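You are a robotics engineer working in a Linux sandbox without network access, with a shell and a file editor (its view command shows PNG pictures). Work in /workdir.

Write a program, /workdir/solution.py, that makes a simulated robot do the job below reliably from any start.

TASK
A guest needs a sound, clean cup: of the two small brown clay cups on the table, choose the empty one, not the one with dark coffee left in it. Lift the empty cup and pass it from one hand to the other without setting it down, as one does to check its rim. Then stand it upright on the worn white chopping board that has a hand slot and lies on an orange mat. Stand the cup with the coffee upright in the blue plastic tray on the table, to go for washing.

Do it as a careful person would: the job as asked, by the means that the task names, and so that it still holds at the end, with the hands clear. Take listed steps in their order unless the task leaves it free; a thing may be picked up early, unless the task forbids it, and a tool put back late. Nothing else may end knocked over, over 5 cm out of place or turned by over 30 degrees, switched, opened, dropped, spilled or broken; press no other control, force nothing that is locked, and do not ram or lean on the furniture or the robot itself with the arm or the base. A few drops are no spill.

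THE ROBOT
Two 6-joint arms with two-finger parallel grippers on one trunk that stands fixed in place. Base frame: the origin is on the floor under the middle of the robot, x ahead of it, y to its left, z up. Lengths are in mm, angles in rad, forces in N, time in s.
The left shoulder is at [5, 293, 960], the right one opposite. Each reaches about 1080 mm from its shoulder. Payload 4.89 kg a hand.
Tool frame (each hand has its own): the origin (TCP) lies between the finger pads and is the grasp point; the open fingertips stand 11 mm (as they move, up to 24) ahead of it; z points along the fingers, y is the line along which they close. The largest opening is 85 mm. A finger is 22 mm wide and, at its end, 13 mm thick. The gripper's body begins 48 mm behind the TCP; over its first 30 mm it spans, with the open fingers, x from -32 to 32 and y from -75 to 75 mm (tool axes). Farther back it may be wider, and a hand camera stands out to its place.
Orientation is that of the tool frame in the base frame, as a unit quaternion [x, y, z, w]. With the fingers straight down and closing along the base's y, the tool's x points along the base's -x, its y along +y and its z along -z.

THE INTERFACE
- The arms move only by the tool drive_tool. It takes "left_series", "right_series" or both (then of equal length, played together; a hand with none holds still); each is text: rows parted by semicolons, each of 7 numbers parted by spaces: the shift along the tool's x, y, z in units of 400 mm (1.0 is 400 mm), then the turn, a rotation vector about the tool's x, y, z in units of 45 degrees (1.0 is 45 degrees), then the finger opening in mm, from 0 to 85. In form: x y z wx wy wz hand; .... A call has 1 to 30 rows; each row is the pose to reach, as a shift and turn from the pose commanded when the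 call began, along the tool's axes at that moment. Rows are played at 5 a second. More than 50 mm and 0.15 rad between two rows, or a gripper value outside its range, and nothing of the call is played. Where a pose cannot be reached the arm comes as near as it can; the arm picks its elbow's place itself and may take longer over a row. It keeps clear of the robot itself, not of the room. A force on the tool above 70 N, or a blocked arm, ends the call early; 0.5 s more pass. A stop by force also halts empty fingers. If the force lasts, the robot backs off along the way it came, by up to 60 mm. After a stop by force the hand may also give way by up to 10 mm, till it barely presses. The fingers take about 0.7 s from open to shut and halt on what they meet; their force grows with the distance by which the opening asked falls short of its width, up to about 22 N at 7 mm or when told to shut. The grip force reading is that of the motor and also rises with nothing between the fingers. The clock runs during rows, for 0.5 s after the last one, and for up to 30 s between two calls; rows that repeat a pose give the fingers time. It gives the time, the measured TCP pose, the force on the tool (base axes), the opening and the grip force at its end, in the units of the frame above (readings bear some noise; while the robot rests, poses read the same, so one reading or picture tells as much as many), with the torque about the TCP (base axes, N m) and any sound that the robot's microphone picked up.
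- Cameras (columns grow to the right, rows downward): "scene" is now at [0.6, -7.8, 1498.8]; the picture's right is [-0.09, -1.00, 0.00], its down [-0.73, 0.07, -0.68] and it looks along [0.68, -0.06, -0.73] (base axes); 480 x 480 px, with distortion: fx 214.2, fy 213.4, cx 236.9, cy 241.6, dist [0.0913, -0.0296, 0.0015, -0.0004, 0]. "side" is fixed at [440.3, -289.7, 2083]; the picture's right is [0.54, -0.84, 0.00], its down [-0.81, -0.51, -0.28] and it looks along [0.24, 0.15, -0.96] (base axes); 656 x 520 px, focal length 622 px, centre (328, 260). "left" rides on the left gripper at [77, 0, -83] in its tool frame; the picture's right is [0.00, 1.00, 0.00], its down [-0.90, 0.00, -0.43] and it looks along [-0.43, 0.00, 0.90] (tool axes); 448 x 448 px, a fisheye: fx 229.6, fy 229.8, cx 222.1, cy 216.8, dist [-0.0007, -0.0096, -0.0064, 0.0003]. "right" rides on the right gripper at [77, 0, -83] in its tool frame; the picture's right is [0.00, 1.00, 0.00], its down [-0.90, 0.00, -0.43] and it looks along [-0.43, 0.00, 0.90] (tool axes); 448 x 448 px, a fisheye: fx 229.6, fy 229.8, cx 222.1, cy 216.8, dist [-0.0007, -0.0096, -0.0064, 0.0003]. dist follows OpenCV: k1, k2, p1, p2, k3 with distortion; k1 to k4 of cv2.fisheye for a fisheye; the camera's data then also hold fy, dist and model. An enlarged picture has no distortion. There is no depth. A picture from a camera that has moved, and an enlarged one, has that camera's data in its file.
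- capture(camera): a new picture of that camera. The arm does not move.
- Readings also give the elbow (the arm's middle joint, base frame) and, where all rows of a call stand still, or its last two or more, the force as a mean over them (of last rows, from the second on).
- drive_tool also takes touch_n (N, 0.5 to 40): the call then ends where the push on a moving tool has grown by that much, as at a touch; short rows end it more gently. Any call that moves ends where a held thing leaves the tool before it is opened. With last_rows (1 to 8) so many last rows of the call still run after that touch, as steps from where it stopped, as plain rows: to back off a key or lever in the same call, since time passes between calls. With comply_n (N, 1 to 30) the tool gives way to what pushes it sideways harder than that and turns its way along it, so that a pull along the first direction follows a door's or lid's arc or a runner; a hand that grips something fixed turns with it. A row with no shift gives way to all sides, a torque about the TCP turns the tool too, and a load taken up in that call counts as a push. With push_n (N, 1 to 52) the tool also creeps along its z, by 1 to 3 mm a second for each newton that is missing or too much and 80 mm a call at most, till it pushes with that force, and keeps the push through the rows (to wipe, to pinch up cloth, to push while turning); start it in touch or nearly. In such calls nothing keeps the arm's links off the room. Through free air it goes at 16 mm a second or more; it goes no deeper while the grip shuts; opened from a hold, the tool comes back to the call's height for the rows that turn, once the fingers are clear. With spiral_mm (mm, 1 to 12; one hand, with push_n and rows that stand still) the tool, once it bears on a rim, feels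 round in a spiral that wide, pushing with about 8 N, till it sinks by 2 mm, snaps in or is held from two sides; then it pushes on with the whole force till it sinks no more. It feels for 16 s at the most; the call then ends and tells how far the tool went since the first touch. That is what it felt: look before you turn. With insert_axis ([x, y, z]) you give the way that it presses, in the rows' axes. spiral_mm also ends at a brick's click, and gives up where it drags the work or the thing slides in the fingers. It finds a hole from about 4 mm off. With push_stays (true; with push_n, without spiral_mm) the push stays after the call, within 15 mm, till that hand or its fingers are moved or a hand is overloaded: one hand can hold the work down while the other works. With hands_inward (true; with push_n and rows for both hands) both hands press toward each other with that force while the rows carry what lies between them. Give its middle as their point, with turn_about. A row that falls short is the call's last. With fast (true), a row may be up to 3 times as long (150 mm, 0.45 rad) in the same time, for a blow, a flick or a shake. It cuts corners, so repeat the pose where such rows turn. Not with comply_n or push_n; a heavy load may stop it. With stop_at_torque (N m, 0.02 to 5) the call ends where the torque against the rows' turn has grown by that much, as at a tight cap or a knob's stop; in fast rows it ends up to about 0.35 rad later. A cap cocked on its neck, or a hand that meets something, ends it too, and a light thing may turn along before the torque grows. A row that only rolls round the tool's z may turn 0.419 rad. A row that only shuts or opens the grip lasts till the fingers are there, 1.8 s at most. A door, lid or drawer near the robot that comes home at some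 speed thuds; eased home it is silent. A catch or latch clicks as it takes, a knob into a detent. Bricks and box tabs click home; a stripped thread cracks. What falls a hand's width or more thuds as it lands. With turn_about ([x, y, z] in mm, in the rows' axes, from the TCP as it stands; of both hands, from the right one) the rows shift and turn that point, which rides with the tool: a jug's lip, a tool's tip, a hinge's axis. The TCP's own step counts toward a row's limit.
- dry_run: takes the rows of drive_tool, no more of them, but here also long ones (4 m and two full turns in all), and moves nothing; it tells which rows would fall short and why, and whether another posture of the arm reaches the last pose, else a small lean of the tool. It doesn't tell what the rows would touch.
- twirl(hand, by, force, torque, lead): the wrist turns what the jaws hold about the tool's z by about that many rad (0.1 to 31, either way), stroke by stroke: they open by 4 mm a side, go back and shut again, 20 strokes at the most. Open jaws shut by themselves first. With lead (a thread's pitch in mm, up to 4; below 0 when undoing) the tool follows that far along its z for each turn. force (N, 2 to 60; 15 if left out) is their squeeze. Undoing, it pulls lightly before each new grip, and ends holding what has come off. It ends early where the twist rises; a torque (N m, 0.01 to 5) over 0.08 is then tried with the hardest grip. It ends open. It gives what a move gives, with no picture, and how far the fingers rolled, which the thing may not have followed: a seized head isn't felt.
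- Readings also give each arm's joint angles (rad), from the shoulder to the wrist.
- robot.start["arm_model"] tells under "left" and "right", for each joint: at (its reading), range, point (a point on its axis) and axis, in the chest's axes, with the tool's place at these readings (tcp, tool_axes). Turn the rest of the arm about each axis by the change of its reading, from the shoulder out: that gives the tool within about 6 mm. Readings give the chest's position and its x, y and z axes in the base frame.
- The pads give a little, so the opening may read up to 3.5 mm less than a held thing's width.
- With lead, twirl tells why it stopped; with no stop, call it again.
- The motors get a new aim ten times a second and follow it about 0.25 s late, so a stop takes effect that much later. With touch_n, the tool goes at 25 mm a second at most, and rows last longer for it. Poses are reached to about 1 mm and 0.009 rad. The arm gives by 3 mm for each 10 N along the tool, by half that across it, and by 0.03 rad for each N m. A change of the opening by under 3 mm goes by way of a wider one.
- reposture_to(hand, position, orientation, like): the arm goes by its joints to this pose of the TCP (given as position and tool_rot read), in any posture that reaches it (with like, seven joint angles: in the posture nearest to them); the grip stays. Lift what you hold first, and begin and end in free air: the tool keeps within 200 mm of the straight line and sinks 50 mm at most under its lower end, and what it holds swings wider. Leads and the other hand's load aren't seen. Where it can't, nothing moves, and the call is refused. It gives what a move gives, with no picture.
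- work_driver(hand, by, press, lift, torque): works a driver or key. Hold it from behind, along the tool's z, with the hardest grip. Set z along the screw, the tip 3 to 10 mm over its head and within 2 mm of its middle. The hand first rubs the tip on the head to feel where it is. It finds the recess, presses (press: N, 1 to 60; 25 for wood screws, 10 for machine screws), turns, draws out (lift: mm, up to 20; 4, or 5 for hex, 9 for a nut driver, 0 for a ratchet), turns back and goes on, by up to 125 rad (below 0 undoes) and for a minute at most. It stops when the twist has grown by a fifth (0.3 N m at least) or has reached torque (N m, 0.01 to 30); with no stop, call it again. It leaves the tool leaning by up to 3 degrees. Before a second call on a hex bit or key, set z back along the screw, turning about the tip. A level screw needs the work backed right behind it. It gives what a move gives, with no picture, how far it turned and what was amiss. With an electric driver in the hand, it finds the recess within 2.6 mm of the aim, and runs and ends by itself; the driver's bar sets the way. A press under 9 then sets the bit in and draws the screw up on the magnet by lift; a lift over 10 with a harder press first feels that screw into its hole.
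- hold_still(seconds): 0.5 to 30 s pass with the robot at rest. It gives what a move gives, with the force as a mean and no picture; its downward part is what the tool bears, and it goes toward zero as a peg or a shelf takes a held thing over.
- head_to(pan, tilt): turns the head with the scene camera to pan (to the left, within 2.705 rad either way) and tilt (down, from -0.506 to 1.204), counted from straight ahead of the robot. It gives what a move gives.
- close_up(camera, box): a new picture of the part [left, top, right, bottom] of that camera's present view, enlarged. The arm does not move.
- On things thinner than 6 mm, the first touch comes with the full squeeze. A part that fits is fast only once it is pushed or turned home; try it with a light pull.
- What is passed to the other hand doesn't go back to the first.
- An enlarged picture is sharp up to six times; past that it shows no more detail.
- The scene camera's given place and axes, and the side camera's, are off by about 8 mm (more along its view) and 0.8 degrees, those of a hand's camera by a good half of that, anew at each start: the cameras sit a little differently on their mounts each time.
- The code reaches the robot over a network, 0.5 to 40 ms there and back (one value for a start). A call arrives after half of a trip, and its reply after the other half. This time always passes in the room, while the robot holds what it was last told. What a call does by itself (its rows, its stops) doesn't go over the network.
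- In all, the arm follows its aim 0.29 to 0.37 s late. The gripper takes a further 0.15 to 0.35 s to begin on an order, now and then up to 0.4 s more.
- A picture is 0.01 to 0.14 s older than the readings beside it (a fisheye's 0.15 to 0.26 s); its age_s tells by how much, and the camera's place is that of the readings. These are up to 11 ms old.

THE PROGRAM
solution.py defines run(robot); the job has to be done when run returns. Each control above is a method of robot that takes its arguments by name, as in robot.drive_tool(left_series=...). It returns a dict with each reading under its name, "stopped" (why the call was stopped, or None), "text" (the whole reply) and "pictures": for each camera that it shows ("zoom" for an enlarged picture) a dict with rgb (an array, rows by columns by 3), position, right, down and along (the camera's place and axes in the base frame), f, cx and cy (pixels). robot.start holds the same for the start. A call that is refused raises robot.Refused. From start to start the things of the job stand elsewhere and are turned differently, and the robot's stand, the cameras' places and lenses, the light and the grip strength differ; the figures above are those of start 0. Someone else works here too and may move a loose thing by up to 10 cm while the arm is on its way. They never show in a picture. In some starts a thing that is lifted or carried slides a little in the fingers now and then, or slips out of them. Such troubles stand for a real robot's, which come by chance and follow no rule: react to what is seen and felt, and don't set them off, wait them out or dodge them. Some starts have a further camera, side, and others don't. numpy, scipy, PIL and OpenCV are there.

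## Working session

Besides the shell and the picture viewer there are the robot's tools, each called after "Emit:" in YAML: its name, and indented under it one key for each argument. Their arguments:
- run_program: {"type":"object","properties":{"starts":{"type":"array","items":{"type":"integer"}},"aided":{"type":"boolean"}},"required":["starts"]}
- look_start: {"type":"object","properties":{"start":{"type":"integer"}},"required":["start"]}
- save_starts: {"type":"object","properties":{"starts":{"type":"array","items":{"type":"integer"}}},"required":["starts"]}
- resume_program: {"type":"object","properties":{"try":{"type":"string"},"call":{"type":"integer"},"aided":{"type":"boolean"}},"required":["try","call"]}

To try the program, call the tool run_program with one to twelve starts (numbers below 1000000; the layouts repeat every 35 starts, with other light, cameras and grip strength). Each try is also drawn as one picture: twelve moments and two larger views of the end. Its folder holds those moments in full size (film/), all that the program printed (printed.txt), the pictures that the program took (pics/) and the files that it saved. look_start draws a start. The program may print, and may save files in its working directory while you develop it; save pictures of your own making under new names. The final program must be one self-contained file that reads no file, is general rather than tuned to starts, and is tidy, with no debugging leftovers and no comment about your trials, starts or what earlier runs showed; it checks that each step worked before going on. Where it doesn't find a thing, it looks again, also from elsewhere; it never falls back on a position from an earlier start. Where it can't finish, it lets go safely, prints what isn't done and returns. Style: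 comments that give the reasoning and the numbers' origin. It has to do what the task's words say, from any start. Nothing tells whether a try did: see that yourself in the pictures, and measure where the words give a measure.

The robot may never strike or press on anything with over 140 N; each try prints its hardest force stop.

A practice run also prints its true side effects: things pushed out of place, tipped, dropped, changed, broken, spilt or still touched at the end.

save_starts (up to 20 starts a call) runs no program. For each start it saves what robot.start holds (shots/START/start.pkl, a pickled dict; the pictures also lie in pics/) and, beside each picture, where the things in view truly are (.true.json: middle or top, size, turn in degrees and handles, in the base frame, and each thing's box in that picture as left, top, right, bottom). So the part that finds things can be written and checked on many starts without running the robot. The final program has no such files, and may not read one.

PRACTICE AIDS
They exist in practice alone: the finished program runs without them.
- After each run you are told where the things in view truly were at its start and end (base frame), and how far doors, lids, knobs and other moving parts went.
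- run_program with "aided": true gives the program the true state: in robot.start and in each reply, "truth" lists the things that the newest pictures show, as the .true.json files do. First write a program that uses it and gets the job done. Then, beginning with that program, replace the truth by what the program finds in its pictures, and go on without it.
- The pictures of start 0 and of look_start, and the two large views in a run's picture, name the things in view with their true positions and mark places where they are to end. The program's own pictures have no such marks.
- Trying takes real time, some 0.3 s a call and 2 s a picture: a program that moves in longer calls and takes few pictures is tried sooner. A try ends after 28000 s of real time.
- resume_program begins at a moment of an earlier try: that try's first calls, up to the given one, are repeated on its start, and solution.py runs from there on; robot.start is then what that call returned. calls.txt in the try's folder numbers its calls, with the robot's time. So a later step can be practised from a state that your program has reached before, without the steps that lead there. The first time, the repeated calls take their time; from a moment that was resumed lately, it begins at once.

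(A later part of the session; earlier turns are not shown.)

Emit:
run_program:
  starts: [376471,428543,372020,572387,383165,232897,572904,562969,222986,86367,314806,47241]

```text
start 376471: the program ran to its end; ended at 141 s after 94 calls; force stops 0; side effects: none; picture: runs/032_start376471/film.png
truly, at the start (base frame, mm): clay salsa cup middle [712.0, -26.0, 926.0], turned 4.0 degrees; worn chopping board top [724.0, 373.0, 911.0], turned -93.0 degrees; clay salsa cup middle [751.0, -149.0, 926.0], turned 173.0 degrees; plastic tray middle [700.0, -410.0, 914.0], turned -90.0 degrees; tortilla press lever middle [970.0, -151.0, 1170.0], turned to 112.0 degrees (shut -1.0, open 112.0); tortilla press middle [970.0, -371.0, 967.0], turned -90.0 degrees
truly, at the end (base frame, mm): clay salsa cup middle [723.0, 372.0, 937.0], turned 84.0 degrees; worn chopping board top [724.0, 373.0, 911.0], turned -93.0 degrees; clay salsa cup middle [697.0, -414.0, 930.0], turned 180.0 degrees; plastic tray middle [700.0, -410.0, 914.0], turned -90.0 degrees; worn chopping board middle [724.0, 373.0, 906.0], turned -93.0 degrees; non-slip mat middle [758.0, 488.0, 901.0], turned -85.0 degrees; fourth table drawer middle [734.0, -515.0, 782.0], slid to 0.0 (shut 0.0, open 330.0); tortilla press middle [970.0, -371.0, 967.0], turned -90.0 degrees; kitchen timer dial middle [910.0, -670.0, 948.0], turned to 0.0 degrees (shut 0.0, open 355.0); tortilla press lever middle [970.0, -151.0, 1170.0], turned to 112.0 degrees (shut -1.0, open 112.0)
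truly, parts that move: tortilla press lever turns from -1 (shut) to 112 (open) degrees: 112 at the start, 112 to 112 on the way, 112 at the end; fourth table drawer slides from 0 (shut) to 330 (open) mm: 0 at the start, 0 to 0 on the way, 0 at the end; second table drawer slides from 0 (shut) to 330 (open) mm: 0 at the start, 0 to 0 on the way, 0 at the end; kitchen timer dial turns from 0 (shut) to 355 (open) degrees: 0 at the start, 0 to 0 on the way, 0 at the end; third table drawer slides from 0 (shut) to 330 (open) mm: 0 at the start, 0 to 0 on the way, 0 at the end
Done.

start 428543: the program ran to its end; ended at 137 s after 87 calls; force stops 0; side effects: none; picture: runs/032_start428543/film.png
truly, at the start (base frame, mm): clay salsa cup middle [722.0, -42.0, 926.0], turned 124.0 degrees; worn chopping board top [724.0, 323.0, 911.0], turned -93.0 degrees; clay salsa cup middle [759.0, -218.0, 926.0], turned -42.0 degrees; plastic tray middle [700.0, -460.0, 914.0], turned -90.0 degrees; worn chopping board middle [724.0, 323.0, 906.0], turned -93.0 degrees
truly, at the end (base frame, mm): clay salsa cup middle [719.0, 325.0, 937.0], turned -159.0 degrees; worn chopping board top [724.0, 323.0, 911.0], turned -93.0 degrees; clay salsa cup middle [696.0, -465.0, 930.0], turned -42.0 degrees; plastic tray middle [700.0, -460.0, 914.0], turned -90.0 degrees; worn chopping board middle [724.0, 323.0, 906.0], turned -93.0 degrees; non-slip mat middle [758.0, 438.0, 901.0], turned -85.0 degrees; fourth table drawer middle [734.0, -565.0, 782.0], slid to 0.0 (shut 0.0, open 330.0); tortilla press middle [970.0, -421.0, 967.0], turned -90.0 degrees; kitchen timer dial middle [910.0, -720.0, 948.0], turned to 0.0 degrees (shut 0.0, open 355.0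); kitchen timer middle [910.0, -720.0, 917.0], turned -90.0 degrees; tortilla press lever middle [970.0, -201.0, 1170.0], turned to 112.0 degrees (shut -1.0, open 112.0); second table drawer middle [734.0, 585.0, 782.0], slid to 0.0 (shut 0.0, open 330.0)
truly, parts that move: fourth table drawer slides from 0 (shut) to 330 (open) mm: 0 at the start, 0 to 0 on the way, 0 at the end; second table drawer slides from 0 (shut) to 330 (open) mm: 0 at the start, 0 to 0 on the way, 0 at the end; kitchen timer dial turns from 0 (shut) to 355 (open) degrees: 0 at the start, 0 to 0 on the way, 0 at the end; tortilla press lever turns from -1 (shut) to 112 (open) degrees: 112 at the start, 112 to 112 on the way, 112 at the end; third table drawer slides from 0 (shut) to 330 (open) mm: 0 at the start, 0 to 0 on the way, 0 at the end
Done.

start 372020: the program ran to its end; ended at 177 s after 113 calls; force stops 0; side effects: none; picture: runs/032_start372020/film.png
truly, at the start (base frame, mm): clay salsa cup middle [650.0, -74.0, 926.0], turned -115.0 degrees; worn chopping board top [774.0, 423.0, 911.0], turned -93.0 degrees; clay salsa cup middle [811.0, -119.0, 926.0], turned 4.0 degrees; plastic tray middle [720.0, -364.0, 914.0], turned -90.0 degrees; worn chopping board middle [774.0, 423.0, 906.0], turned -93.0 degrees
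truly, at the end (base frame, mm): clay salsa cup middle [774.0, 424.0, 937.0], turned -40.0 degrees; worn chopping board top [774.0, 423.0, 911.0], turned -93.0 degrees; clay salsa cup middle [717.0, -363.0, 930.0], turned 13.0 degrees; plastic tray middle [720.0, -364.0, 914.0], turned -90.0 degrees; worn chopping board middle [774.0, 423.0, 906.0], turned -93.0 degrees; non-slip mat middle [808.0, 538.0, 901.0], turned -85.0 degrees; fourth table drawer middle [784.0, -465.0, 782.0], slid to 0.0 (shut 0.0, open 330.0); tortilla press middle [1020.0, -321.0, 967.0], turned -90.0 degrees; second table drawer middle [784.0, 685.0, 782.0], slid to 0.0 (shut 0.0, open 330.0); tortilla press lever middle [1020.0, -101.0, 1170.0], turned to 112.0 degrees (shut -1.0, open 112.0)
truly, parts that move: fourth table drawer slides from 0 (shut) to 330 (open) mm: 0 at the start, 0 to 0 on the way, 0 at the end; second table drawer slides from 0 (shut) to 330 (open) mm: 0 at the start, 0 to 0 on the way, 0 at the end; tortilla press lever turns from -1 (shut) to 112 (open) degrees: 112 at the start, 112 to 112 on the way, 112 at the end; third table drawer slides from 0 (shut) to 330 (open) mm: 0 at the start, 0 to 0 on the way, 0 at the end; kitchen timer dial turns from 0 (shut) to 355 (open) degrees: 0 at the start, 0 to 0 on the way, 0 at the end
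Setback: the cup has slid too far in the right hand
Done.

start 572387: the program ran to its end; ended at 142 s after 89 calls; force stops 0; side effects: none; picture: runs/032_start572387/film.png
truly, at the start (base frame, mm): clay salsa cup middle [672.0, 73.0, 926.0], turned -12.0 degrees; worn chopping board top [674.0, 423.0, 911.0], turned -93.0 degrees; clay salsa cup middle [696.0, -71.0, 926.0], turned 88.0 degrees; plastic tray middle [650.0, -360.0, 914.0], turned -90.0 degrees; worn chopping board middle [674.0, 423.0, 906.0], turned -93.0 degrees; tortilla press lever middle [920.0, -101.0, 1170.0], turned to 112.0 degrees (shut -1.0, open 112.0)
truly, at the end (base frame, mm): clay salsa cup middle [688.0, 434.0, 937.0], turned 80.0 degrees; worn chopping board top [674.0, 423.0, 911.0], turned -93.0 degrees; clay salsa cup middle [655.0, -345.0, 930.0], turned 88.0 degrees; plastic tray middle [650.0, -360.0, 914.0], turned -90.0 degrees; worn chopping board middle [674.0, 423.0, 906.0], turned -93.0 degrees; non-slip mat middle [708.0, 538.0, 901.0], turned -85.0 degrees; fourth table drawer middle [684.0, -465.0, 782.0], slid to 0.0 (shut 0.0, open 330.0); tortilla press middle [920.0, -321.0, 967.0], turned -90.0 degrees; kitchen timer dial middle [860.0, -620.0, 948.0], turned to 0.0 degrees (shut 0.0, open 355.0); tortilla press lever middle [920.0, -101.0, 1170.0], turned to 112.0 degrees (shut -1.0, open 112.0); kitchen timer middle [860.0, -620.0, 917.0], turned -90.0 degrees; second table drawer middle [684.0, 685.0, 782.0], slid to 0.0 (shut 0.0, open 330.0)
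truly, parts that move: tortilla press lever turns from -1 (shut) to 112 (open) degrees: 112 at the start, 112 to 112 on the way, 112 at the end; kitchen timer dial turns from 0 (shut) to 355 (open) degrees: 0 at the start, 0 to 0 on the way, 0 at the end; fourth table drawer slides from 0 (shut) to 330 (open) mm: 0 at the start, 0 to 0 on the way, 0 at the end; second table drawer slides from 0 (shut) to 330 (open) mm: 0 at the start, 0 to 0 on the way, 0 at the end; third table drawer slides from 0 (shut) to 330 (open) mm: 0 at the start, 0 to 0 on the way, 0 at the end
Done.

start 383165: the program ran to its end; ended at 151 s after 98 calls; force stops 0; side effects: none; picture: runs/032_start383165/film.png
truly, at the start (base frame, mm): clay salsa cup middle [685.0, -36.0, 926.0], turned -125.0 degrees; worn chopping board top [774.0, 373.0, 911.0], turned -93.0 degrees; clay salsa cup middle [863.0, -83.0, 926.0], turned 175.0 degrees; plastic tray middle [716.0, -490.0, 914.0], turned 93.0 degrees; worn chopping board middle [774.0, 373.0, 906.0], turned -93.0 degrees; fourth table drawer middle [784.0, -515.0, 782.0], slid to 0.0 (shut 0.0, open 330.0)
truly, at the end (base frame, mm): clay salsa cup middle [775.0, 376.0, 937.0], turned -48.0 degrees; worn chopping board top [774.0, 373.0, 911.0], turned -93.0 degrees; clay salsa cup middle [717.0, -489.0, 930.0], turned 179.0 degrees; plastic tray middle [716.0, -490.0, 914.0], turned 93.0 degrees; worn chopping board middle [774.0, 373.0, 906.0], turned -93.0 degrees; non-slip mat middle [808.0, 488.0, 901.0], turned -85.0 degrees; fourth table drawer middle [784.0, -515.0, 782.0], slid to 0.0 (shut 0.0, open 330.0); kitchen timer dial middle [960.0, -670.0, 948.0], turned to 0.0 degrees (shut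 0.0, open 355.0); kitchen timer middle [960.0, -670.0, 917.0], turned -90.0 degrees; second table drawer middle [784.0, 635.0, 782.0], slid to 0.0 (shut 0.0, open 330.0); tortilla press middle [1020.0, -371.0, 967.0], turned -90.0 degrees
truly, parts that move: fourth table drawer slides from 0 (shut) to 330 (open) mm: 0 at the start, 0 to 0 on the way, 0 at the end; kitchen timer dial turns from 0 (shut) to 355 (open) degrees: 0 at the start, 0 to 0 on the way, 0 at the end; second table drawer slides from 0 (shut) to 330 (open) mm: 0 at the start, 0 to 0 on the way, 0 at the end; third table drawer slides from 0 (shut) to 330 (open) mm: 0 at the start, 0 to 0 on the way, 0 at the end; tortilla press lever turns from -1 (shut) to 112 (open) degrees: 112 at the start, 112 to 112 on the way, 112 at the end; kitchen scale tare button slides from 0 (shut) to 2 (open) mm: -0 at the start, -0 to -0 on the way, -0 at the end
Done.

start 232897: the program ran to its end; ended at 143 s after 90 calls; force stops 0; side effects: none; picture: runs/032_start232897/film.png
truly, at the start (base frame, mm): clay salsa cup middle [604.0, 45.0, 926.0], turned -42.0 degrees; worn chopping board top [724.0, 373.0, 911.0], turned -93.0 degrees; clay salsa cup middle [797.0, -23.0, 926.0], turned -108.0 degrees; plastic tray middle [685.0, -361.0, 914.0], turned -1.0 degrees; worn chopping board middle [724.0, 373.0, 906.0], turned -93.0 degrees; non-slip mat middle [758.0, 488.0, 901.0], turned -85.0 degrees; tortilla press lever middle [970.0, -151.0, 1170.0], turned to 112.0 degrees (shut -1.0, open 112.0)
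truly, at the end (base frame, mm): clay salsa cup middle [723.0, 374.0, 937.0], turned 35.0 degrees; worn chopping board top [724.0, 373.0, 911.0], turned -93.0 degrees; clay salsa cup middle [688.0, -364.0, 930.0], turned -106.0 degrees; plastic tray middle [685.0, -361.0, 914.0], turned -1.0 degrees; worn chopping board middle [724.0, 373.0, 906.0], turned -93.0 degrees; non-slip mat middle [758.0, 488.0, 901.0], turned -85.0 degrees; tortilla press lever middle [970.0, -151.0, 1170.0], turned to 112.0 degrees (shut -1.0, open 112.0); tortilla press middle [970.0, -371.0, 967.0], turned -90.0 degrees; fourth table drawer middle [734.0, -515.0, 782.0], slid to 0.0 (shut 0.0, open 330.0); second table drawer middle [734.0, 635.0, 782.0], slid to 0.0 (shut 0.0, open 330.0)
truly, parts that move: tortilla press lever turns from -1 (shut) to 112 (open) degrees: 112 at the start, 112 to 112 on the way, 112 at the end; fourth table drawer slides from 0 (shut) to 330 (open) mm: 0 at the start, 0 to 0 on the way, 0 at the end; second table drawer slides from 0 (shut) to 330 (open) mm: 0 at the start, 0 to 0 on the way, 0 at the end; kitchen timer dial turns from 0 (shut) to 355 (open) degrees: 0 at the start, 0 to 0 on the way, 0 at the end; third table drawer slides from 0 (shut) to 330 (open) mm: 0 at the start, 0 to 0 on the way, 0 at the end; kitchen scale tare button slides from 0 (shut) to 2 (open) mm: -0 at the start, -0 to -0 on the way, -0 at the end
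Done.

start 572904: the program ran to its end; ended at 134 s after 86 calls; force stops 0; side effects: none; picture: runs/032_start572904/film.png
truly, at the start (base frame, mm): clay salsa cup middle [625.0, 62.0, 926.0], turned -44.0 degrees; worn chopping board top [724.0, 423.0, 911.0], turned -93.0 degrees; clay salsa cup middle [744.0, -115.0, 926.0], turned 141.0 degrees; plastic tray middle [700.0, -360.0, 914.0], turned -90.0 degrees; worn chopping board middle [724.0, 423.0, 906.0], turned -93.0 degrees
truly, at the end (base frame, mm): clay salsa cup middle [722.0, 426.0, 937.0], turned 29.0 degrees; worn chopping board top [724.0, 423.0, 911.0], turned -93.0 degrees; clay salsa cup middle [707.0, -360.0, 930.0], turned 145.0 degrees; plastic tray middle [700.0, -360.0, 914.0], turned -90.0 degrees; worn chopping board middle [724.0, 423.0, 906.0], turned -93.0 degrees; non-slip mat middle [758.0, 538.0, 901.0], turned -85.0 degrees; fourth table drawer middle [734.0, -465.0, 782.0], slid to 0.0 (shut 0.0, open 330.0); tortilla press middle [970.0, -321.0, 967.0], turned -90.0 degrees; tortilla press lever middle [970.0, -101.0, 1170.0], turned to 112.0 degrees (shut -1.0, open 112.0); kitchen timer dial middle [910.0, -620.0, 948.0], turned to 0.0 degrees (shut 0.0, open 355.0); kitchen timer middle [910.0, -620.0, 917.0], turned -90.0 degrees; second table drawer middle [734.0, 685.0, 782.0], slid to 0.0 (shut 0.0, open 330.0)
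truly, parts that move: fourth table drawer slides from 0 (shut) to 330 (open) mm: 0 at the start, 0 to 0 on the way, 0 at the end; kitchen timer dial turns from 0 (shut) to 355 (open) degrees: 0 at the start, 0 to 0 on the way, 0 at the end; second table drawer slides from 0 (shut) to 330 (open) mm: 0 at the start, 0 to 0 on the way, 0 at the end; tortilla press lever turns from -1 (shut) to 112 (open) degrees: 112 at the start, 112 to 112 on the way, 112 at the end; third table drawer slides from 0 (shut) to 330 (open) mm: 0 at the start, 0 to 0 on the way, 0 at the end
Done.

start 562969: the program ran to its end; ended at 151 s after 101 calls; force stops 0; side effects: none; picture: runs/032_start562969/film.png
truly, at the start (base frame, mm): clay salsa cup middle [654.0, 83.0, 926.0], turned -70.0 degrees; worn chopping board top [724.0, 423.0, 911.0], turned -93.0 degrees; clay salsa cup middle [707.0, -75.0, 926.0], turned -177.0 degrees; plastic tray middle [700.0, -360.0, 914.0], turned -90.0 degrees; worn chopping board middle [724.0, 423.0, 906.0], turned -93.0 degrees; third table drawer middle [734.0, 110.0, 782.0], slid to 0.0 (shut 0.0, open 330.0)
truly, at the end (base frame, mm): clay salsa cup middle [724.0, 419.0, 937.0], turned 24.0 degrees; worn chopping board top [724.0, 423.0, 911.0], turned -93.0 degrees; clay salsa cup middle [694.0, -362.0, 930.0], turned -176.0 degrees; plastic tray middle [700.0, -360.0, 914.0], turned -90.0 degrees; worn chopping board middle [724.0, 423.0, 906.0], turned -93.0 degrees; non-slip mat middle [758.0, 538.0, 901.0], turned -85.0 degrees; fourth table drawer middle [734.0, -465.0, 782.0], slid to 0.0 (shut 0.0, open 330.0); tortilla press middle [970.0, -321.0, 967.0], turned -90.0 degrees; kitchen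 timer dial middle [910.0, -620.0, 948.0], turned to 0.0 degrees (shut 0.0, open 355.0); tortilla press lever middle [970.0, -101.0, 1170.0], turned to 112.0 degrees (shut -1.0, open 112.0); kitchen timer middle [910.0, -620.0, 917.0], turned -90.0 degrees; second table drawer middle [734.0, 685.0, 782.0], slid to 0.0 (shut 0.0, open 330.0)
truly, parts that move: third table drawer slides from 0 (shut) to 330 (open) mm: 0 at the start, 0 to 0 on the way, 0 at the end; fourth table drawer slides from 0 (shut) to 330 (open) mm: 0 at the start, 0 to 0 on the way, 0 at the end; kitchen timer dial turns from 0 (shut) to 355 (open) degrees: 0 at the start, 0 to 0 on the way, 0 at the end; second table drawer slides from 0 (shut) to 330 (open) mm: 0 at the start, 0 to 0 on the way, 0 at the end; tortilla press lever turns from -1 (shut) to 112 (open) degrees: 112 at the start, 112 to 112 on the way, 112 at the end
Done.

start 222986: the program ran to its end; ended at 184 s after 115 calls; force stops 0; side effects: none; picture: runs/032_start222986/film.png
truly, at the start (base frame, mm): clay salsa cup middle [657.0, 38.0, 926.0], turned -138.0 degrees; worn chopping board top [674.0, 373.0, 911.0], turned -93.0 degrees; clay salsa cup middle [743.0, -123.0, 926.0], turned -88.0 degrees; plastic tray middle [621.0, -563.0, 914.0], turned -95.0 degrees; worn chopping board middle [674.0, 373.0, 906.0], turned -93.0 degrees; non-slip mat middle [708.0, 488.0, 901.0], turned -85.0 degrees; third table drawer middle [684.0, 60.0, 782.0], slid to 0.0 (shut 0.0, open 330.0); tortilla press lever middle [920.0, -151.0, 1170.0], turned to 112.0 degrees (shut -1.0, open 112.0)
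truly, at the end (base frame, mm): clay salsa cup middle [674.0, 372.0, 937.0], turned -64.0 degrees; worn chopping board top [674.0, 373.0, 911.0], turned -93.0 degrees; clay salsa cup middle [620.0, -560.0, 930.0], turned -90.0 degrees; plastic tray middle [621.0, -563.0, 914.0], turned -95.0 degrees; worn chopping board middle [674.0, 373.0, 906.0], turned -93.0 degrees; non-slip mat middle [708.0, 488.0, 901.0], turned -85.0 degrees; kitchen timer dial middle [860.0, -670.0, 948.0], turned to 0.0 degrees (shut 0.0, open 355.0); fourth table drawer middle [684.0, -515.0, 782.0], slid to 0.0 (shut 0.0, open 330.0); kitchen timer middle [860.0, -670.0, 917.0], turned -90.0 degrees
truly, parts that move: third table drawer slides from 0 (shut) to 330 (open) mm: 0 at the start, 0 to 0 on the way, 0 at the end; tortilla press lever turns from -1 (shut) to 112 (open) degrees: 112 at the start, 112 to 112 on the way, 112 at the end; fourth table drawer slides from 0 (shut) to 330 (open) mm: 0 at the start, 0 to 0 on the way, 0 at the end; kitchen timer dial turns from 0 (shut) to 355 (open) degrees: 0 at the start, 0 to 0 on the way, 0 at the end; second table drawer slides from 0 (shut) to 330 (open) mm: 0 at the start, 0 to 0 on the way, 0 at the end; kitchen scale tare button slides from 0 (shut) to 2 (open) mm: -0 at the start, -0 to -0 on the way, -0 at the end
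Setback: the cup has slid too far in the right hand
Done.

start 86367: the program ran to its end; ended at 140 s after 90 calls; force stops 0; side effects: none; picture: runs/032_start86367/film.png
truly, at the start (base frame, mm): clay salsa cup middle [620.0, 71.0, 926.0], turned -120.0 degrees; worn chopping board top [674.0, 423.0, 911.0], turned -93.0 degrees; clay salsa cup middle [709.0, -93.0, 926.0], turned -118.0 degrees; plastic tray middle [650.0, -360.0, 914.0], turned -90.0 degrees; worn chopping board middle [674.0, 423.0, 906.0], turned -93.0 degrees; tortilla press lever middle [920.0, -101.0, 1170.0], turned to 112.0 degrees (shut -1.0, open 112.0)
truly, at the end (base frame, mm): clay salsa cup middle [668.0, 420.0, 937.0], turned -41.0 degrees; worn chopping board top [674.0, 423.0, 911.0], turned -93.0 degrees; clay salsa cup middle [646.0, -364.0, 930.0], turned -119.0 degrees; plastic tray middle [650.0, -360.0, 914.0], turned -90.0 degrees; worn chopping board middle [674.0, 423.0, 906.0], turned -93.0 degrees; non-slip mat middle [708.0, 538.0, 901.0], turned -85.0 degrees; fourth table drawer middle [684.0, -465.0, 782.0], slid to 0.0 (shut 0.0, open 330.0); kitchen timer dial middle [860.0, -620.0, 948.0], turned to 0.0 degrees (shut 0.0, open 355.0); tortilla press middle [920.0, -321.0, 967.0], turned -90.0 degrees; kitchen timer middle [860.0, -620.0, 917.0], turned -90.0 degrees; tortilla press lever middle [920.0, -101.0, 1170.0], turned to 112.0 degrees (shut -1.0, open 112.0)
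truly, parts that move: tortilla press lever turns from -1 (shut) to 112 (open) degrees: 112 at the start, 112 to 112 on the way, 112 at the end; kitchen timer dial turns from 0 (shut) to 355 (open) degrees: 0 at the start, 0 to 0 on the way, 0 at the end; fourth table drawer slides from 0 (shut) to 330 (open) mm: 0 at the start, 0 to 0 on the way, 0 at the end; second table drawer slides from 0 (shut) to 330 (open) mm: 0 at the start, 0 to 0 on the way, 0 at the end; third table drawer slides from 0 (shut) to 330 (open) mm: 0 at the start, 0 to 0 on the way, 0 at the end
Done.

start 314806: the program ran to its end; ended at 136 s after 89 calls; force stops 0; side effects: none; picture: runs/032_start314806/film.png
truly, at the start (base frame, mm): clay salsa cup middle [637.0, -163.0, 926.0], turned 6.0 degrees; worn chopping board top [724.0, 323.0, 911.0], turned -93.0 degrees; clay salsa cup middle [767.0, -188.0, 926.0], turned 102.0 degrees; plastic tray middle [700.0, -460.0, 914.0], turned -90.0 degrees; worn chopping board middle [724.0, 323.0, 906.0], turned -93.0 degrees; tortilla press lever middle [970.0, -201.0, 1170.0], turned to 112.0 degrees (shut -1.0, open 112.0)
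truly, at the end (base frame, mm): clay salsa cup middle [722.0, 323.0, 937.0], turned 77.0 degrees; worn chopping board top [724.0, 323.0, 911.0], turned -93.0 degrees; clay salsa cup middle [692.0, -464.0, 930.0], turned 104.0 degrees; plastic tray middle [700.0, -460.0, 914.0], turned -90.0 degrees; worn chopping board middle [724.0, 323.0, 906.0], turned -93.0 degrees; non-slip mat middle [758.0, 438.0, 901.0], turned -85.0 degrees; fourth table drawer middle [734.0, -565.0, 782.0], slid to 0.0 (shut 0.0, open 330.0); tortilla press middle [970.0, -421.0, 967.0], turned -90.0 degrees; tortilla press lever middle [970.0, -201.0, 1170.0], turned to 112.0 degrees (shut -1.0, open 112.0); kitchen timer dial middle [910.0, -720.0, 948.0], turned to 0.0 degrees (shut 0.0, open 355.0); second table drawer middle [734.0, 585.0, 782.0], slid to 0.0 (shut 0.0, open 330.0)
truly, parts that move: tortilla press lever turns from -1 (shut) to 112 (open) degrees: 112 at the start, 112 to 112 on the way, 112 at the end; fourth table drawer slides from 0 (shut) to 330 (open) mm: 0 at the start, 0 to 0 on the way, 0 at the end; second table drawer slides from 0 (shut) to 330 (open) mm: 0 at the start, 0 to 0 on the way, 0 at the end; kitchen timer dial turns from 0 (shut) to 355 (open) degrees: 0 at the start, 0 to 0 on the way, 0 at the end; third table drawer slides from 0 (shut) to 330 (open) mm: 0 at the start, 0 to 0 on the way, 0 at the end
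Done.

start 47241: the program ran to its end; ended at 144 s after 90 calls; force stops 0; side effects: none; picture: runs/032_start47241/film.png
truly, at the start (base frame, mm): clay salsa cup middle [608.0, 7.0, 926.0], turned -119.0 degrees; worn chopping board top [724.0, 373.0, 911.0], turned -93.0 degrees; clay salsa cup middle [758.0, -151.0, 926.0], turned -11.0 degrees; plastic tray middle [691.0, -455.0, 914.0], turned -86.0 degrees; tortilla press lever middle [970.0, -151.0, 1170.0], turned to 112.0 degrees (shut -1.0, open 112.0)
truly, at the end (base frame, mm): clay salsa cup middle [719.0, 375.0, 937.0], turned -38.0 degrees; worn chopping board top [724.0, 373.0, 911.0], turned -93.0 degrees; clay salsa cup middle [689.0, -454.0, 930.0], turned -7.0 degrees; plastic tray middle [691.0, -455.0, 914.0], turned -86.0 degrees; worn chopping board middle [724.0, 373.0, 906.0], turned -93.0 degrees; non-slip mat middle [758.0, 488.0, 901.0], turned -85.0 degrees; fourth table drawer middle [734.0, -515.0, 782.0], slid to 0.0 (shut 0.0, open 330.0); tortilla press middle [970.0, -371.0, 967.0], turned -90.0 degrees; kitchen timer dial middle [910.0, -670.0, 948.0], turned to 0.0 degrees (shut 0.0, open 355.0); kitchen timer middle [910.0, -670.0, 917.0], turned -90.0 degrees; tortilla press lever middle [970.0, -151.0, 1170.0], turned to 112.0 degrees (shut -1.0, open 112.0); second table drawer middle [734.0, 635.0, 782.0], slid to 0.0 (shut 0.0, open 330.0)
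truly, parts that move: tortilla press lever turns from -1 (shut) to 112 (open) degrees: 112 at the start, 112 to 112 on the way, 112 at the end; fourth table drawer slides from 0 (shut) to 330 (open) mm: 0 at the start, 0 to 0 on the way, 0 at the end; second table drawer slides from 0 (shut) to 330 (open) mm: 0 at the start, 0 to 0 on the way, 0 at the end; kitchen timer dial turns from 0 (shut) to 355 (open) degrees: 0 at the start, 0 to 0 on the way, 0 at the end; third table drawer slides from 0 (shut) to 330 (open) mm: 0 at the start, 0 to 0 on the way, 0 at the end
Done.
```

```bash
cd /workdir && ls runs/031_start24862; sed -n 1,200p runs/031_start24862/calls.txt | cut -c1-130; for d in runs/0*; do n=$(grep -c Setback $d/printed.txt 2>/dev/null); [ "$n" != "0" ] && echo $d $n $(grep Setback $d/printed.txt | head -1); done | tail -50
```

```text
calls.txt
film
film.png
pics
printed.txt
solution.py
1 4.7 s drive_tool
2 4.7 s capture
3 4.9 s capture
4 6.5 s drive_tool
5 7.7 s head_to
6 7.7 s capture
7 9.0 s close_up
8 9.2 s close_up
9 12.0 s drive_tool
10 12.1 s capture
11 12.4 s capture
12 12.8 s dry_run
13 16.4 s drive_tool
14 16.5 s capture
15 18.4 s drive_tool
16 18.4 s capture
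17 20.4 s drive_tool
18 20.4 s capture
19 20.9 s dry_run
20 22.6 s drive_tool
21 22.6 s capture
22 24.6 s drive_tool
23 24.6 s capture
24 28.8 s drive_tool
25 30.2 s drive_tool
26 32.7 s drive_tool
27 35.2 s drive_tool
28 35.2 s capture
29 37.9 s drive_tool
30 37.9 s capture
31 39.8 s drive_tool
32 43.5 s drive_tool
33 43.5 s capture
34 43.5 s capture
35 45.8 s drive_tool
36 45.9 s capture
37 45.9 s capture
38 50.5 s drive_tool
39 52.0 s drive_tool
40 54.4 s drive_tool
41 54.4 s capture
42 54.5 s capture
43 57.4 s drive_tool
44 59.9 s drive_tool
45 64.0 s drive_tool
46 64.0 s capture
47 68.2 s drive_tool
48 68.2 s capture
49 71.8 s drive_tool
50 71.8 s capture
51 75.5 s drive_tool
52 75.5 s capture
53 78.5 s drive_tool
54 78.5 s capture
55 82.8 s drive_tool
56 85.1 s drive_tool
57 87.6 s drive_tool
58 87.6 s capture
59 90.9 s drive_tool
60 92.0 s head_to
61 92.0 s capture
62 93.2 s close_up
63 93.4 s close_up
64 96.4 s drive_tool
65 96.5 s capture
66 96.8 s capture
67 97.2 s dry_run
68 102.0 s drive_tool
69 102.0 s capture
70 104.2 s drive_tool
71 104.2 s capture
72 108.2 s drive_tool
73 109.6 s drive_tool
74 111.9 s drive_tool
75 113.4 s drive_tool
76 113.4 s capture
77 113.8 s capture
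78 115.9 s drive_tool
79 118.0 s drive_tool
80 118.0 s capture
81 121.3 s drive_tool
82 121.4 s capture
83 125.7 s drive_tool
84 125.8 s capture
85 128.5 s drive_tool
86 128.5 s capture
87 132.3 s drive_tool
88 134.8 s drive_tool
89 137.2 s drive_tool
90 137.3 s capture
91 142.4 s drive_tool
92 143.4 s head_to
93 143.4 s capture
94 144.7 s close_up
95 144.9 s close_up
96 148.0 s drive_tool
97 148.1 s capture
98 148.5 s capture
runs/008_start1 2 Setback: the coffee cup has slid to the fingertips
runs/009_start10 1 Setback: a move was stopped (stopped in row 8 (right hand): the held thing left the tool; the commanded pose is now the measured one)
runs/009_start12 9 Setback: the coffee cup has slid to the fingertips
runs/009_start7 10 Setback: the right camera found no empty cup at rest
runs/009_start9 9 Setback: the right camera found no coffee cup at rest
runs/010_start11 2 raise Setback(f"a move was stopped ({stopped})")
runs/012_start7 1 Setback: the cup has slid too far in the right hand
runs/014_start22 1 Setback: a move was stopped (stopped in row 9 (right hand): the held thing left the tool; the commanded pose is now the measured one)
runs/014_start23 1 Setback: a move was stopped (stopped in row 9 (right hand): the held thing left the tool; the commanded pose is now the measured one)
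runs/015_start27 1 Setback: a move was stopped (stopped in row 9 (right hand): the held thing left the tool; the commanded pose is now the measured one)
runs/015_start28 1 Setback: the cup has slid too far in the right hand
runs/015_start33 1 Setback: a move was stopped (stopped in row 10 (right hand): the held thing left the tool; the commanded pose is now the measured one)
runs/018_start13 1 Setback: the cup is no longer in the left hand
runs/018_start14 1 Setback: the cup has slid too far in the left hand
runs/018_start18 1 Setback: the cup is no longer in the right hand
runs/018_start21 1 Setback: the cup is no longer in the right hand
runs/018_start9 1 Setback: the left fingers missed the cup's wall
runs/019_start1050 1 Setback: the cup has slid too far in the right hand
runs/019_start11570 1 Setback: the cup has slid too far in the right hand
runs/019_start3152 6 Setback: the empty cup doesn't stand on the chopping board
runs/019_start8408 2 Setback: the cup has slid too far in the right hand
runs/028_start130 1 Setback: the fingers met something over the tray
runs/028_start3152 1 Setback: the tray isn't under the coffee cup
runs/032_start222986 1 Setback: the cup has slid too far in the right hand
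runs/032_start372020 1 Setback: the cup has slid too far in the right hand
```

View /workdir/runs/032_start372020/film.png

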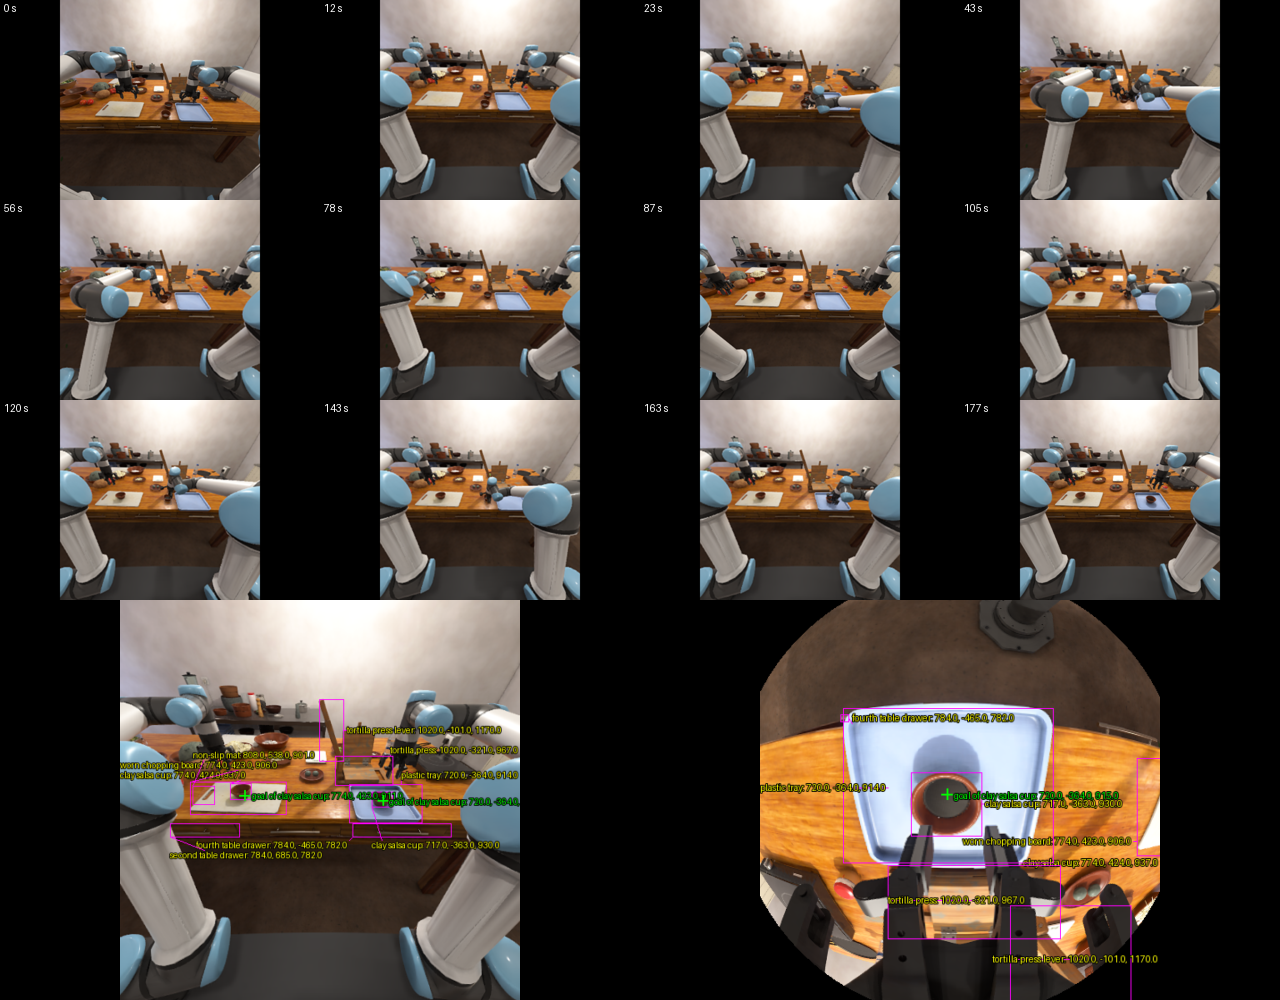

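View /workdir/runs/032_start222986/film.png

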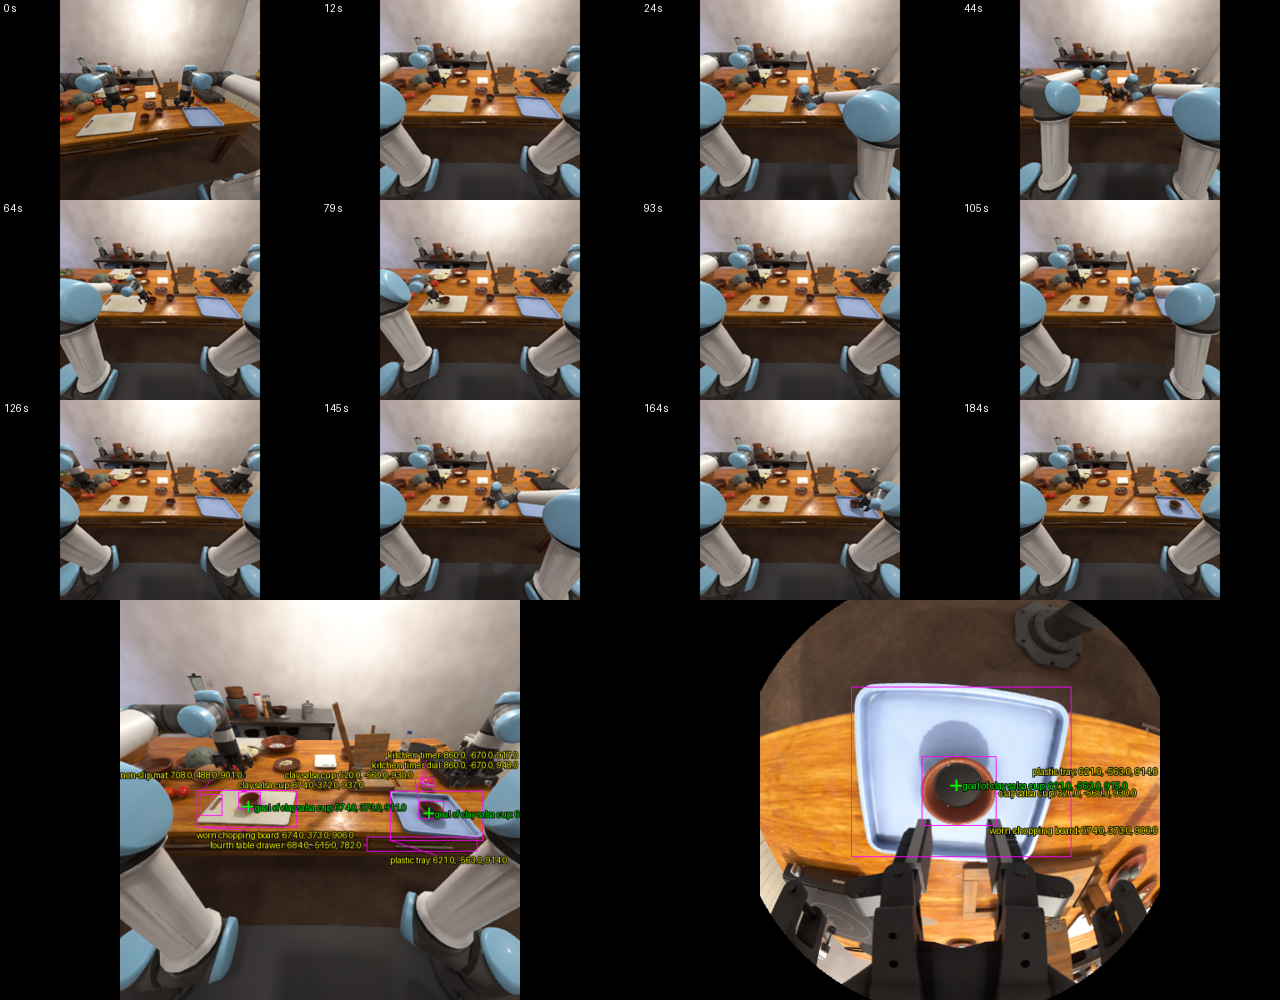

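```bash
cd /workdir && for s in 372020 222986; do echo $s; grep -E "hold_still|head_to|dry_run" runs/032_start$s/calls.txt; ls runs/032_start$s/pics | grep png | tr '\n' ' '; echo; done; cat dev/pp.py; awk 'length>110 {print FILENAME": "FNR": "$0}' solution.py; python3 -m pyflakes solution.py 2>&1 | head
```

```text
372020
5 6.4 s head_to
12 12.0 s dry_run
54 87.2 s head_to
61 92.4 s dry_run
74 114.2 s hold_still
79 126.0 s head_to
86 131.2 s dry_run
107 171.2 s head_to
000_left.png 000_right.png 000_scene.png 000_side.png 002_left.png 003_right.png 007_scene.png 008_zoom.png 009_zoom.png 011_right.png 012_left.png 016_right.png 019_right.png 025_right.png 028_right.png 030_right.png 031_left.png 034_right.png 035_left.png 040_left.png 041_right.png 047_left.png 049_left.png 052_left.png 054_left.png 057_left.png 059_left.png 064_left.png 068_scene.png 069_zoom.png 070_zoom.png 072_right.png 073_left.png 077_right.png 080_right.png 086_right.png 087_right.png 090_right.png 098_scene.png 099_zoom.png 100_zoom.png 102_right.png 103_left.png 107_right.png 109_right.png 115_right.png 116_right.png 120_right.png 122_right.png 127_right.png 131_scene.png 132_zoom.png 133_zoom.png 135_right.png 136_left.png 
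222986
5 6.6 s head_to
12 12.1 s dry_run
53 88.1 s head_to
60 93.6 s dry_run
73 115.6 s hold_still
78 127.3 s head_to
85 132.7 s dry_run
109 178.5 s head_to
000_left.png 000_right.png 000_scene.png 000_side.png 002_left.png 003_right.png 007_scene.png 008_zoom.png 009_zoom.png 011_right.png 012_left.png 017_right.png 019_right.png 026_right.png 028_right.png 031_right.png 032_left.png 034_right.png 035_left.png 040_left.png 041_right.png 047_left.png 051_left.png 053_left.png 056_left.png 058_left.png 063_left.png 067_scene.png 068_zoom.png 069_zoom.png 071_right.png 072_left.png 077_right.png 079_right.png 086_right.png 087_right.png 089_right.png 098_scene.png 099_zoom.png 100_zoom.png 102_right.png 103_left.png 107_right.png 109_right.png 115_right.png 116_right.png 119_right.png 121_right.png 123_right.png 126_right.png 130_right.png 134_scene.png 135_zoom.png 136_zoom.png 138_right.png 139_left.png 
import sys,cv2,json,numpy as np
cols,sz=int(sys.argv[1]),int(sys.argv[2]); ims=[]
for f in sys.argv[3:]:
    im=cv2.resize(cv2.imread(f),(sz,sz),interpolation=cv2.INTER_AREA); cv2.putText(im,f.split('/')[-1],(3,14),0,.5,(0,255,0),1); ims.append(im)
    try: print(f.split('/')[-1],json.load(open(f[:-3]+'json')).get('position'))
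    except Exception as e: pass
while len(ims)%cols: ims.append(np.zeros((sz,sz,3),np.uint8))
cv2.imwrite('dev/m.png',np.vstack([np.hstack(ims[i:i+cols]) for i in range(0,len(ims),cols)]))
solution.py: 379:                     - evidence(poses.place(edge + gap * out))) / 3 - sum(s.margin(poses.p) > 0 for s in others)
python3.13: No module named pyflakes
```

```bash
cd /workdir && cat > dev/ends.py <<'E'
import glob,cv2,numpy as np,os
ends=[];hs=[]
for d in sorted(glob.glob('runs/03[012]_*')):
    L=sorted(glob.glob(d+'/pics/*_left.png'));R=sorted(glob.glob(d+'/pics/*_right.png'))
    im=np.hstack([cv2.resize(cv2.imread(f)[90:330,104:344],(130,130),interpolation=cv2.INTER_AREA) for f in (L[-1],R[-1])])
    cv2.putText(im,d.split('start')[1],(3,12),0,.4,(0,160,0),1);ends.append(im)
    if '032_' in d:
        n=lambda f:int(os.path.basename(f)[:3])
        pair=[(l,r) for l in L for r in R if n(r)==n(l)+1 and 20<n(l)<70][-1]
        im=np.hstack([cv2.resize(cv2.imread(f),(250,250),interpolation=cv2.INTER_AREA) for f in pair])
        cv2.putText(im,d.split('start')[1],(3,12),0,.4,(0,255,0),1);hs.append(im)
cv2.imwrite('dev/ends.png',np.vstack([np.hstack(ends[i:i+6]) for i in range(0,36,6)]))
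cv2.imwrite('dev/hands.png',np.vstack([np.hstack(hs[i:i+3]) for i in range(0,12,3)]))
E
python3 dev/ends.py; cmp solution.py runs/032_start47241/solution.py && echo same; cat runs/03[012]_*/printed.txt | sort | uniq -c; grep -n -E "open\(|truth|import " solution.py; cat runs/019_start*/printed.txt | sort | uniq -c; cat runs/019_start3152/printed.txt
```

```text
same
     36 Done.
      2 Setback: the cup has slid too far in the right hand
7:import cv2
8:import numpy as np
9:from scipy.spatial.transform import Rotation
     12 Done.
      1 Setback: a pose was missed by 44 mm
      1 Setback: a pose was missed by 66 mm
      3 Setback: a pose was missed by 67 mm
      4 Setback: the cup has slid too far in the right hand
      1 Setback: the empty cup doesn't stand on the chopping board
Setback: the empty cup doesn't stand on the chopping board
Setback: a pose was missed by 44 mm
Setback: a pose was missed by 67 mm
Setback: a pose was missed by 67 mm
Setback: a pose was missed by 66 mm
Setback: a pose was missed by 67 mm
Done.
```

View /workdir/dev/ends.png

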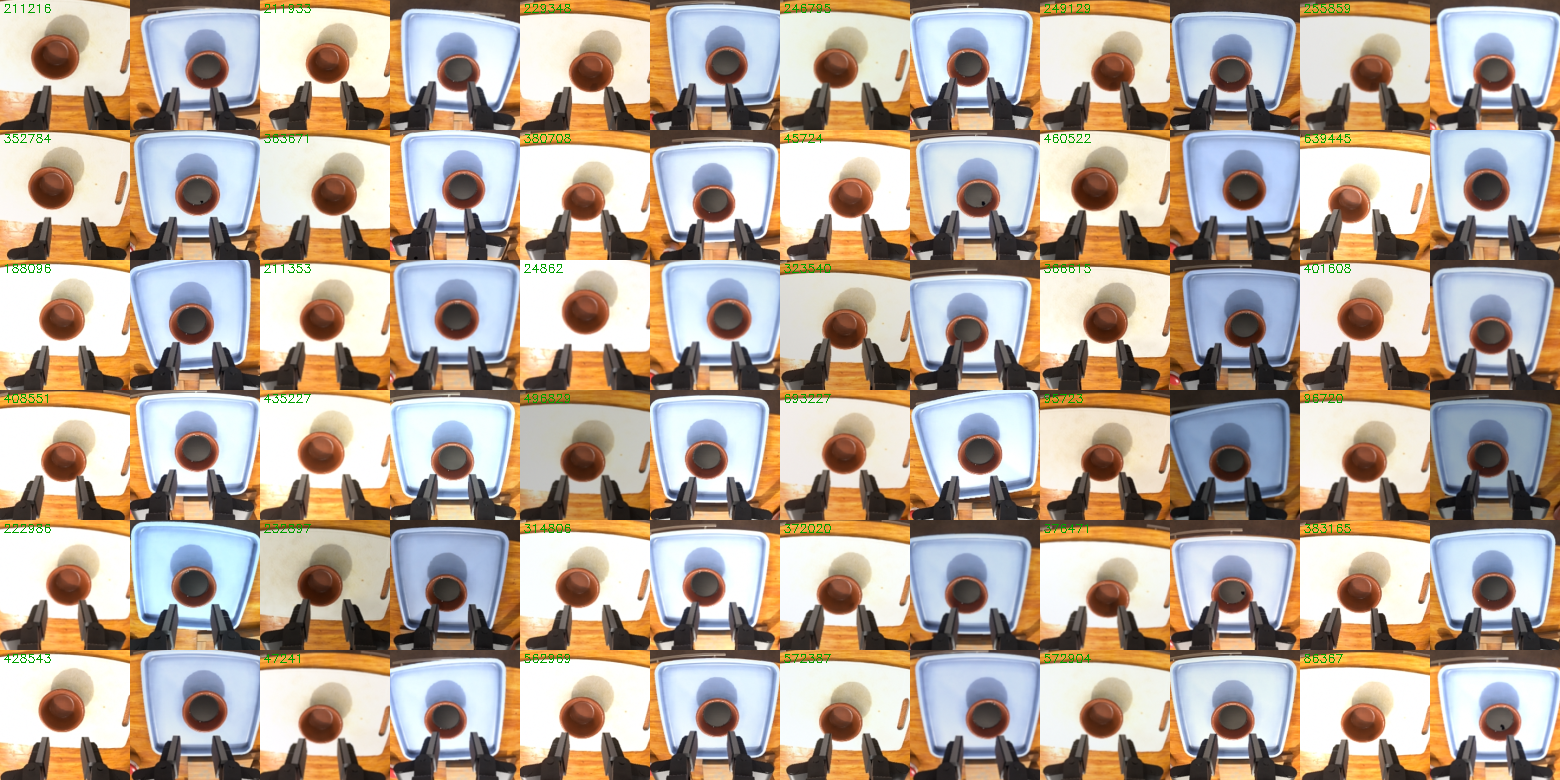

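View /workdir/dev/hands.png

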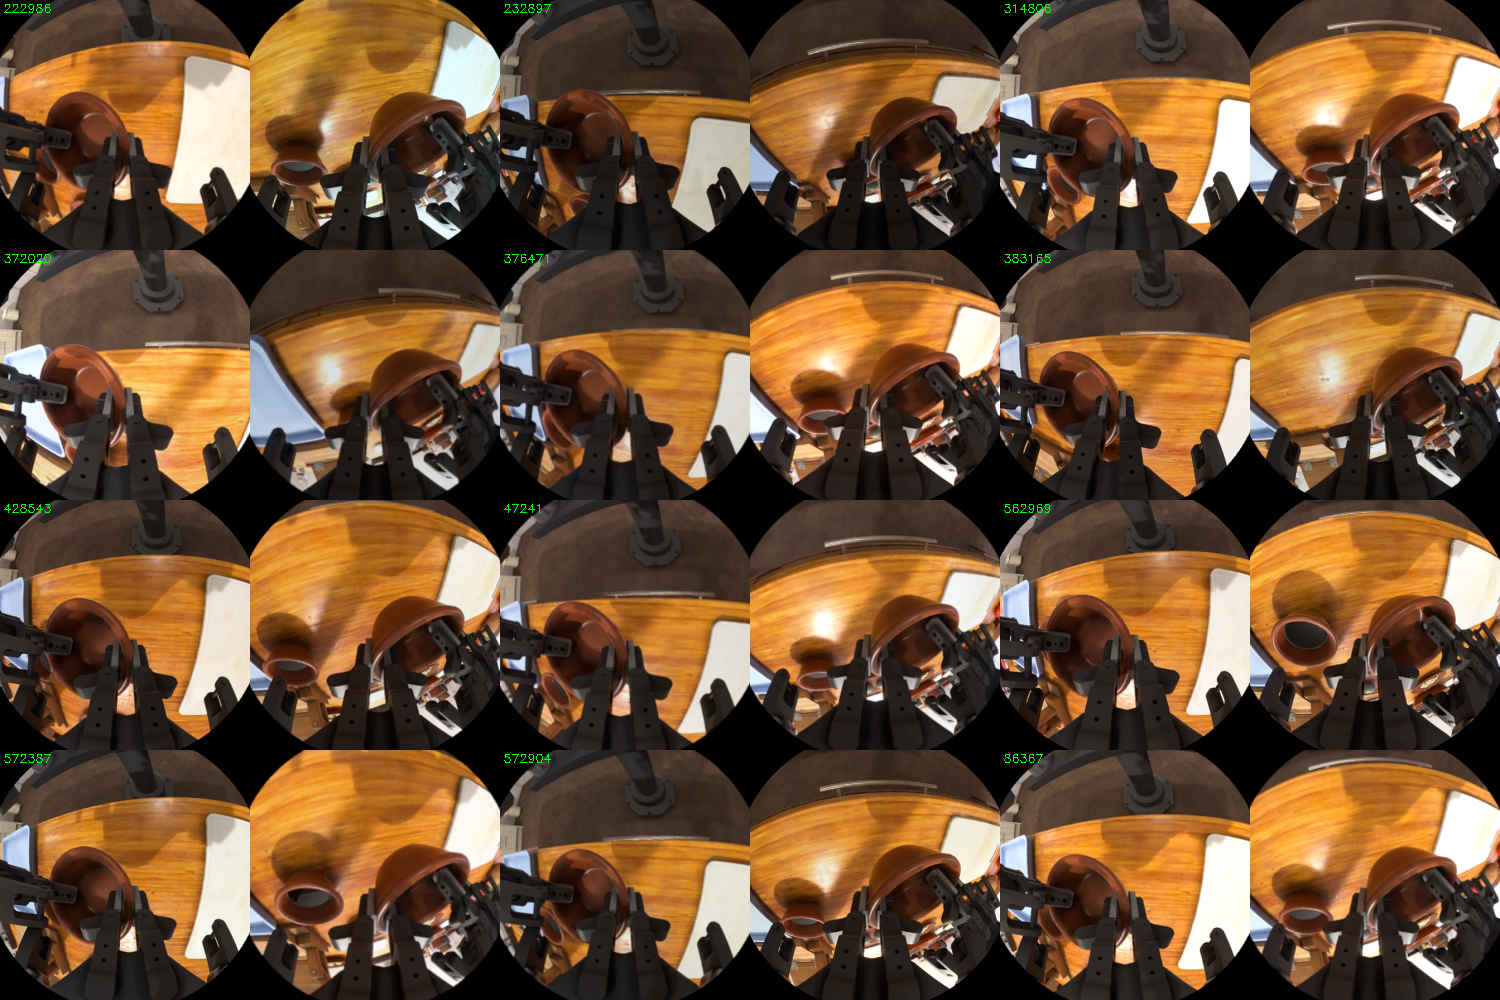

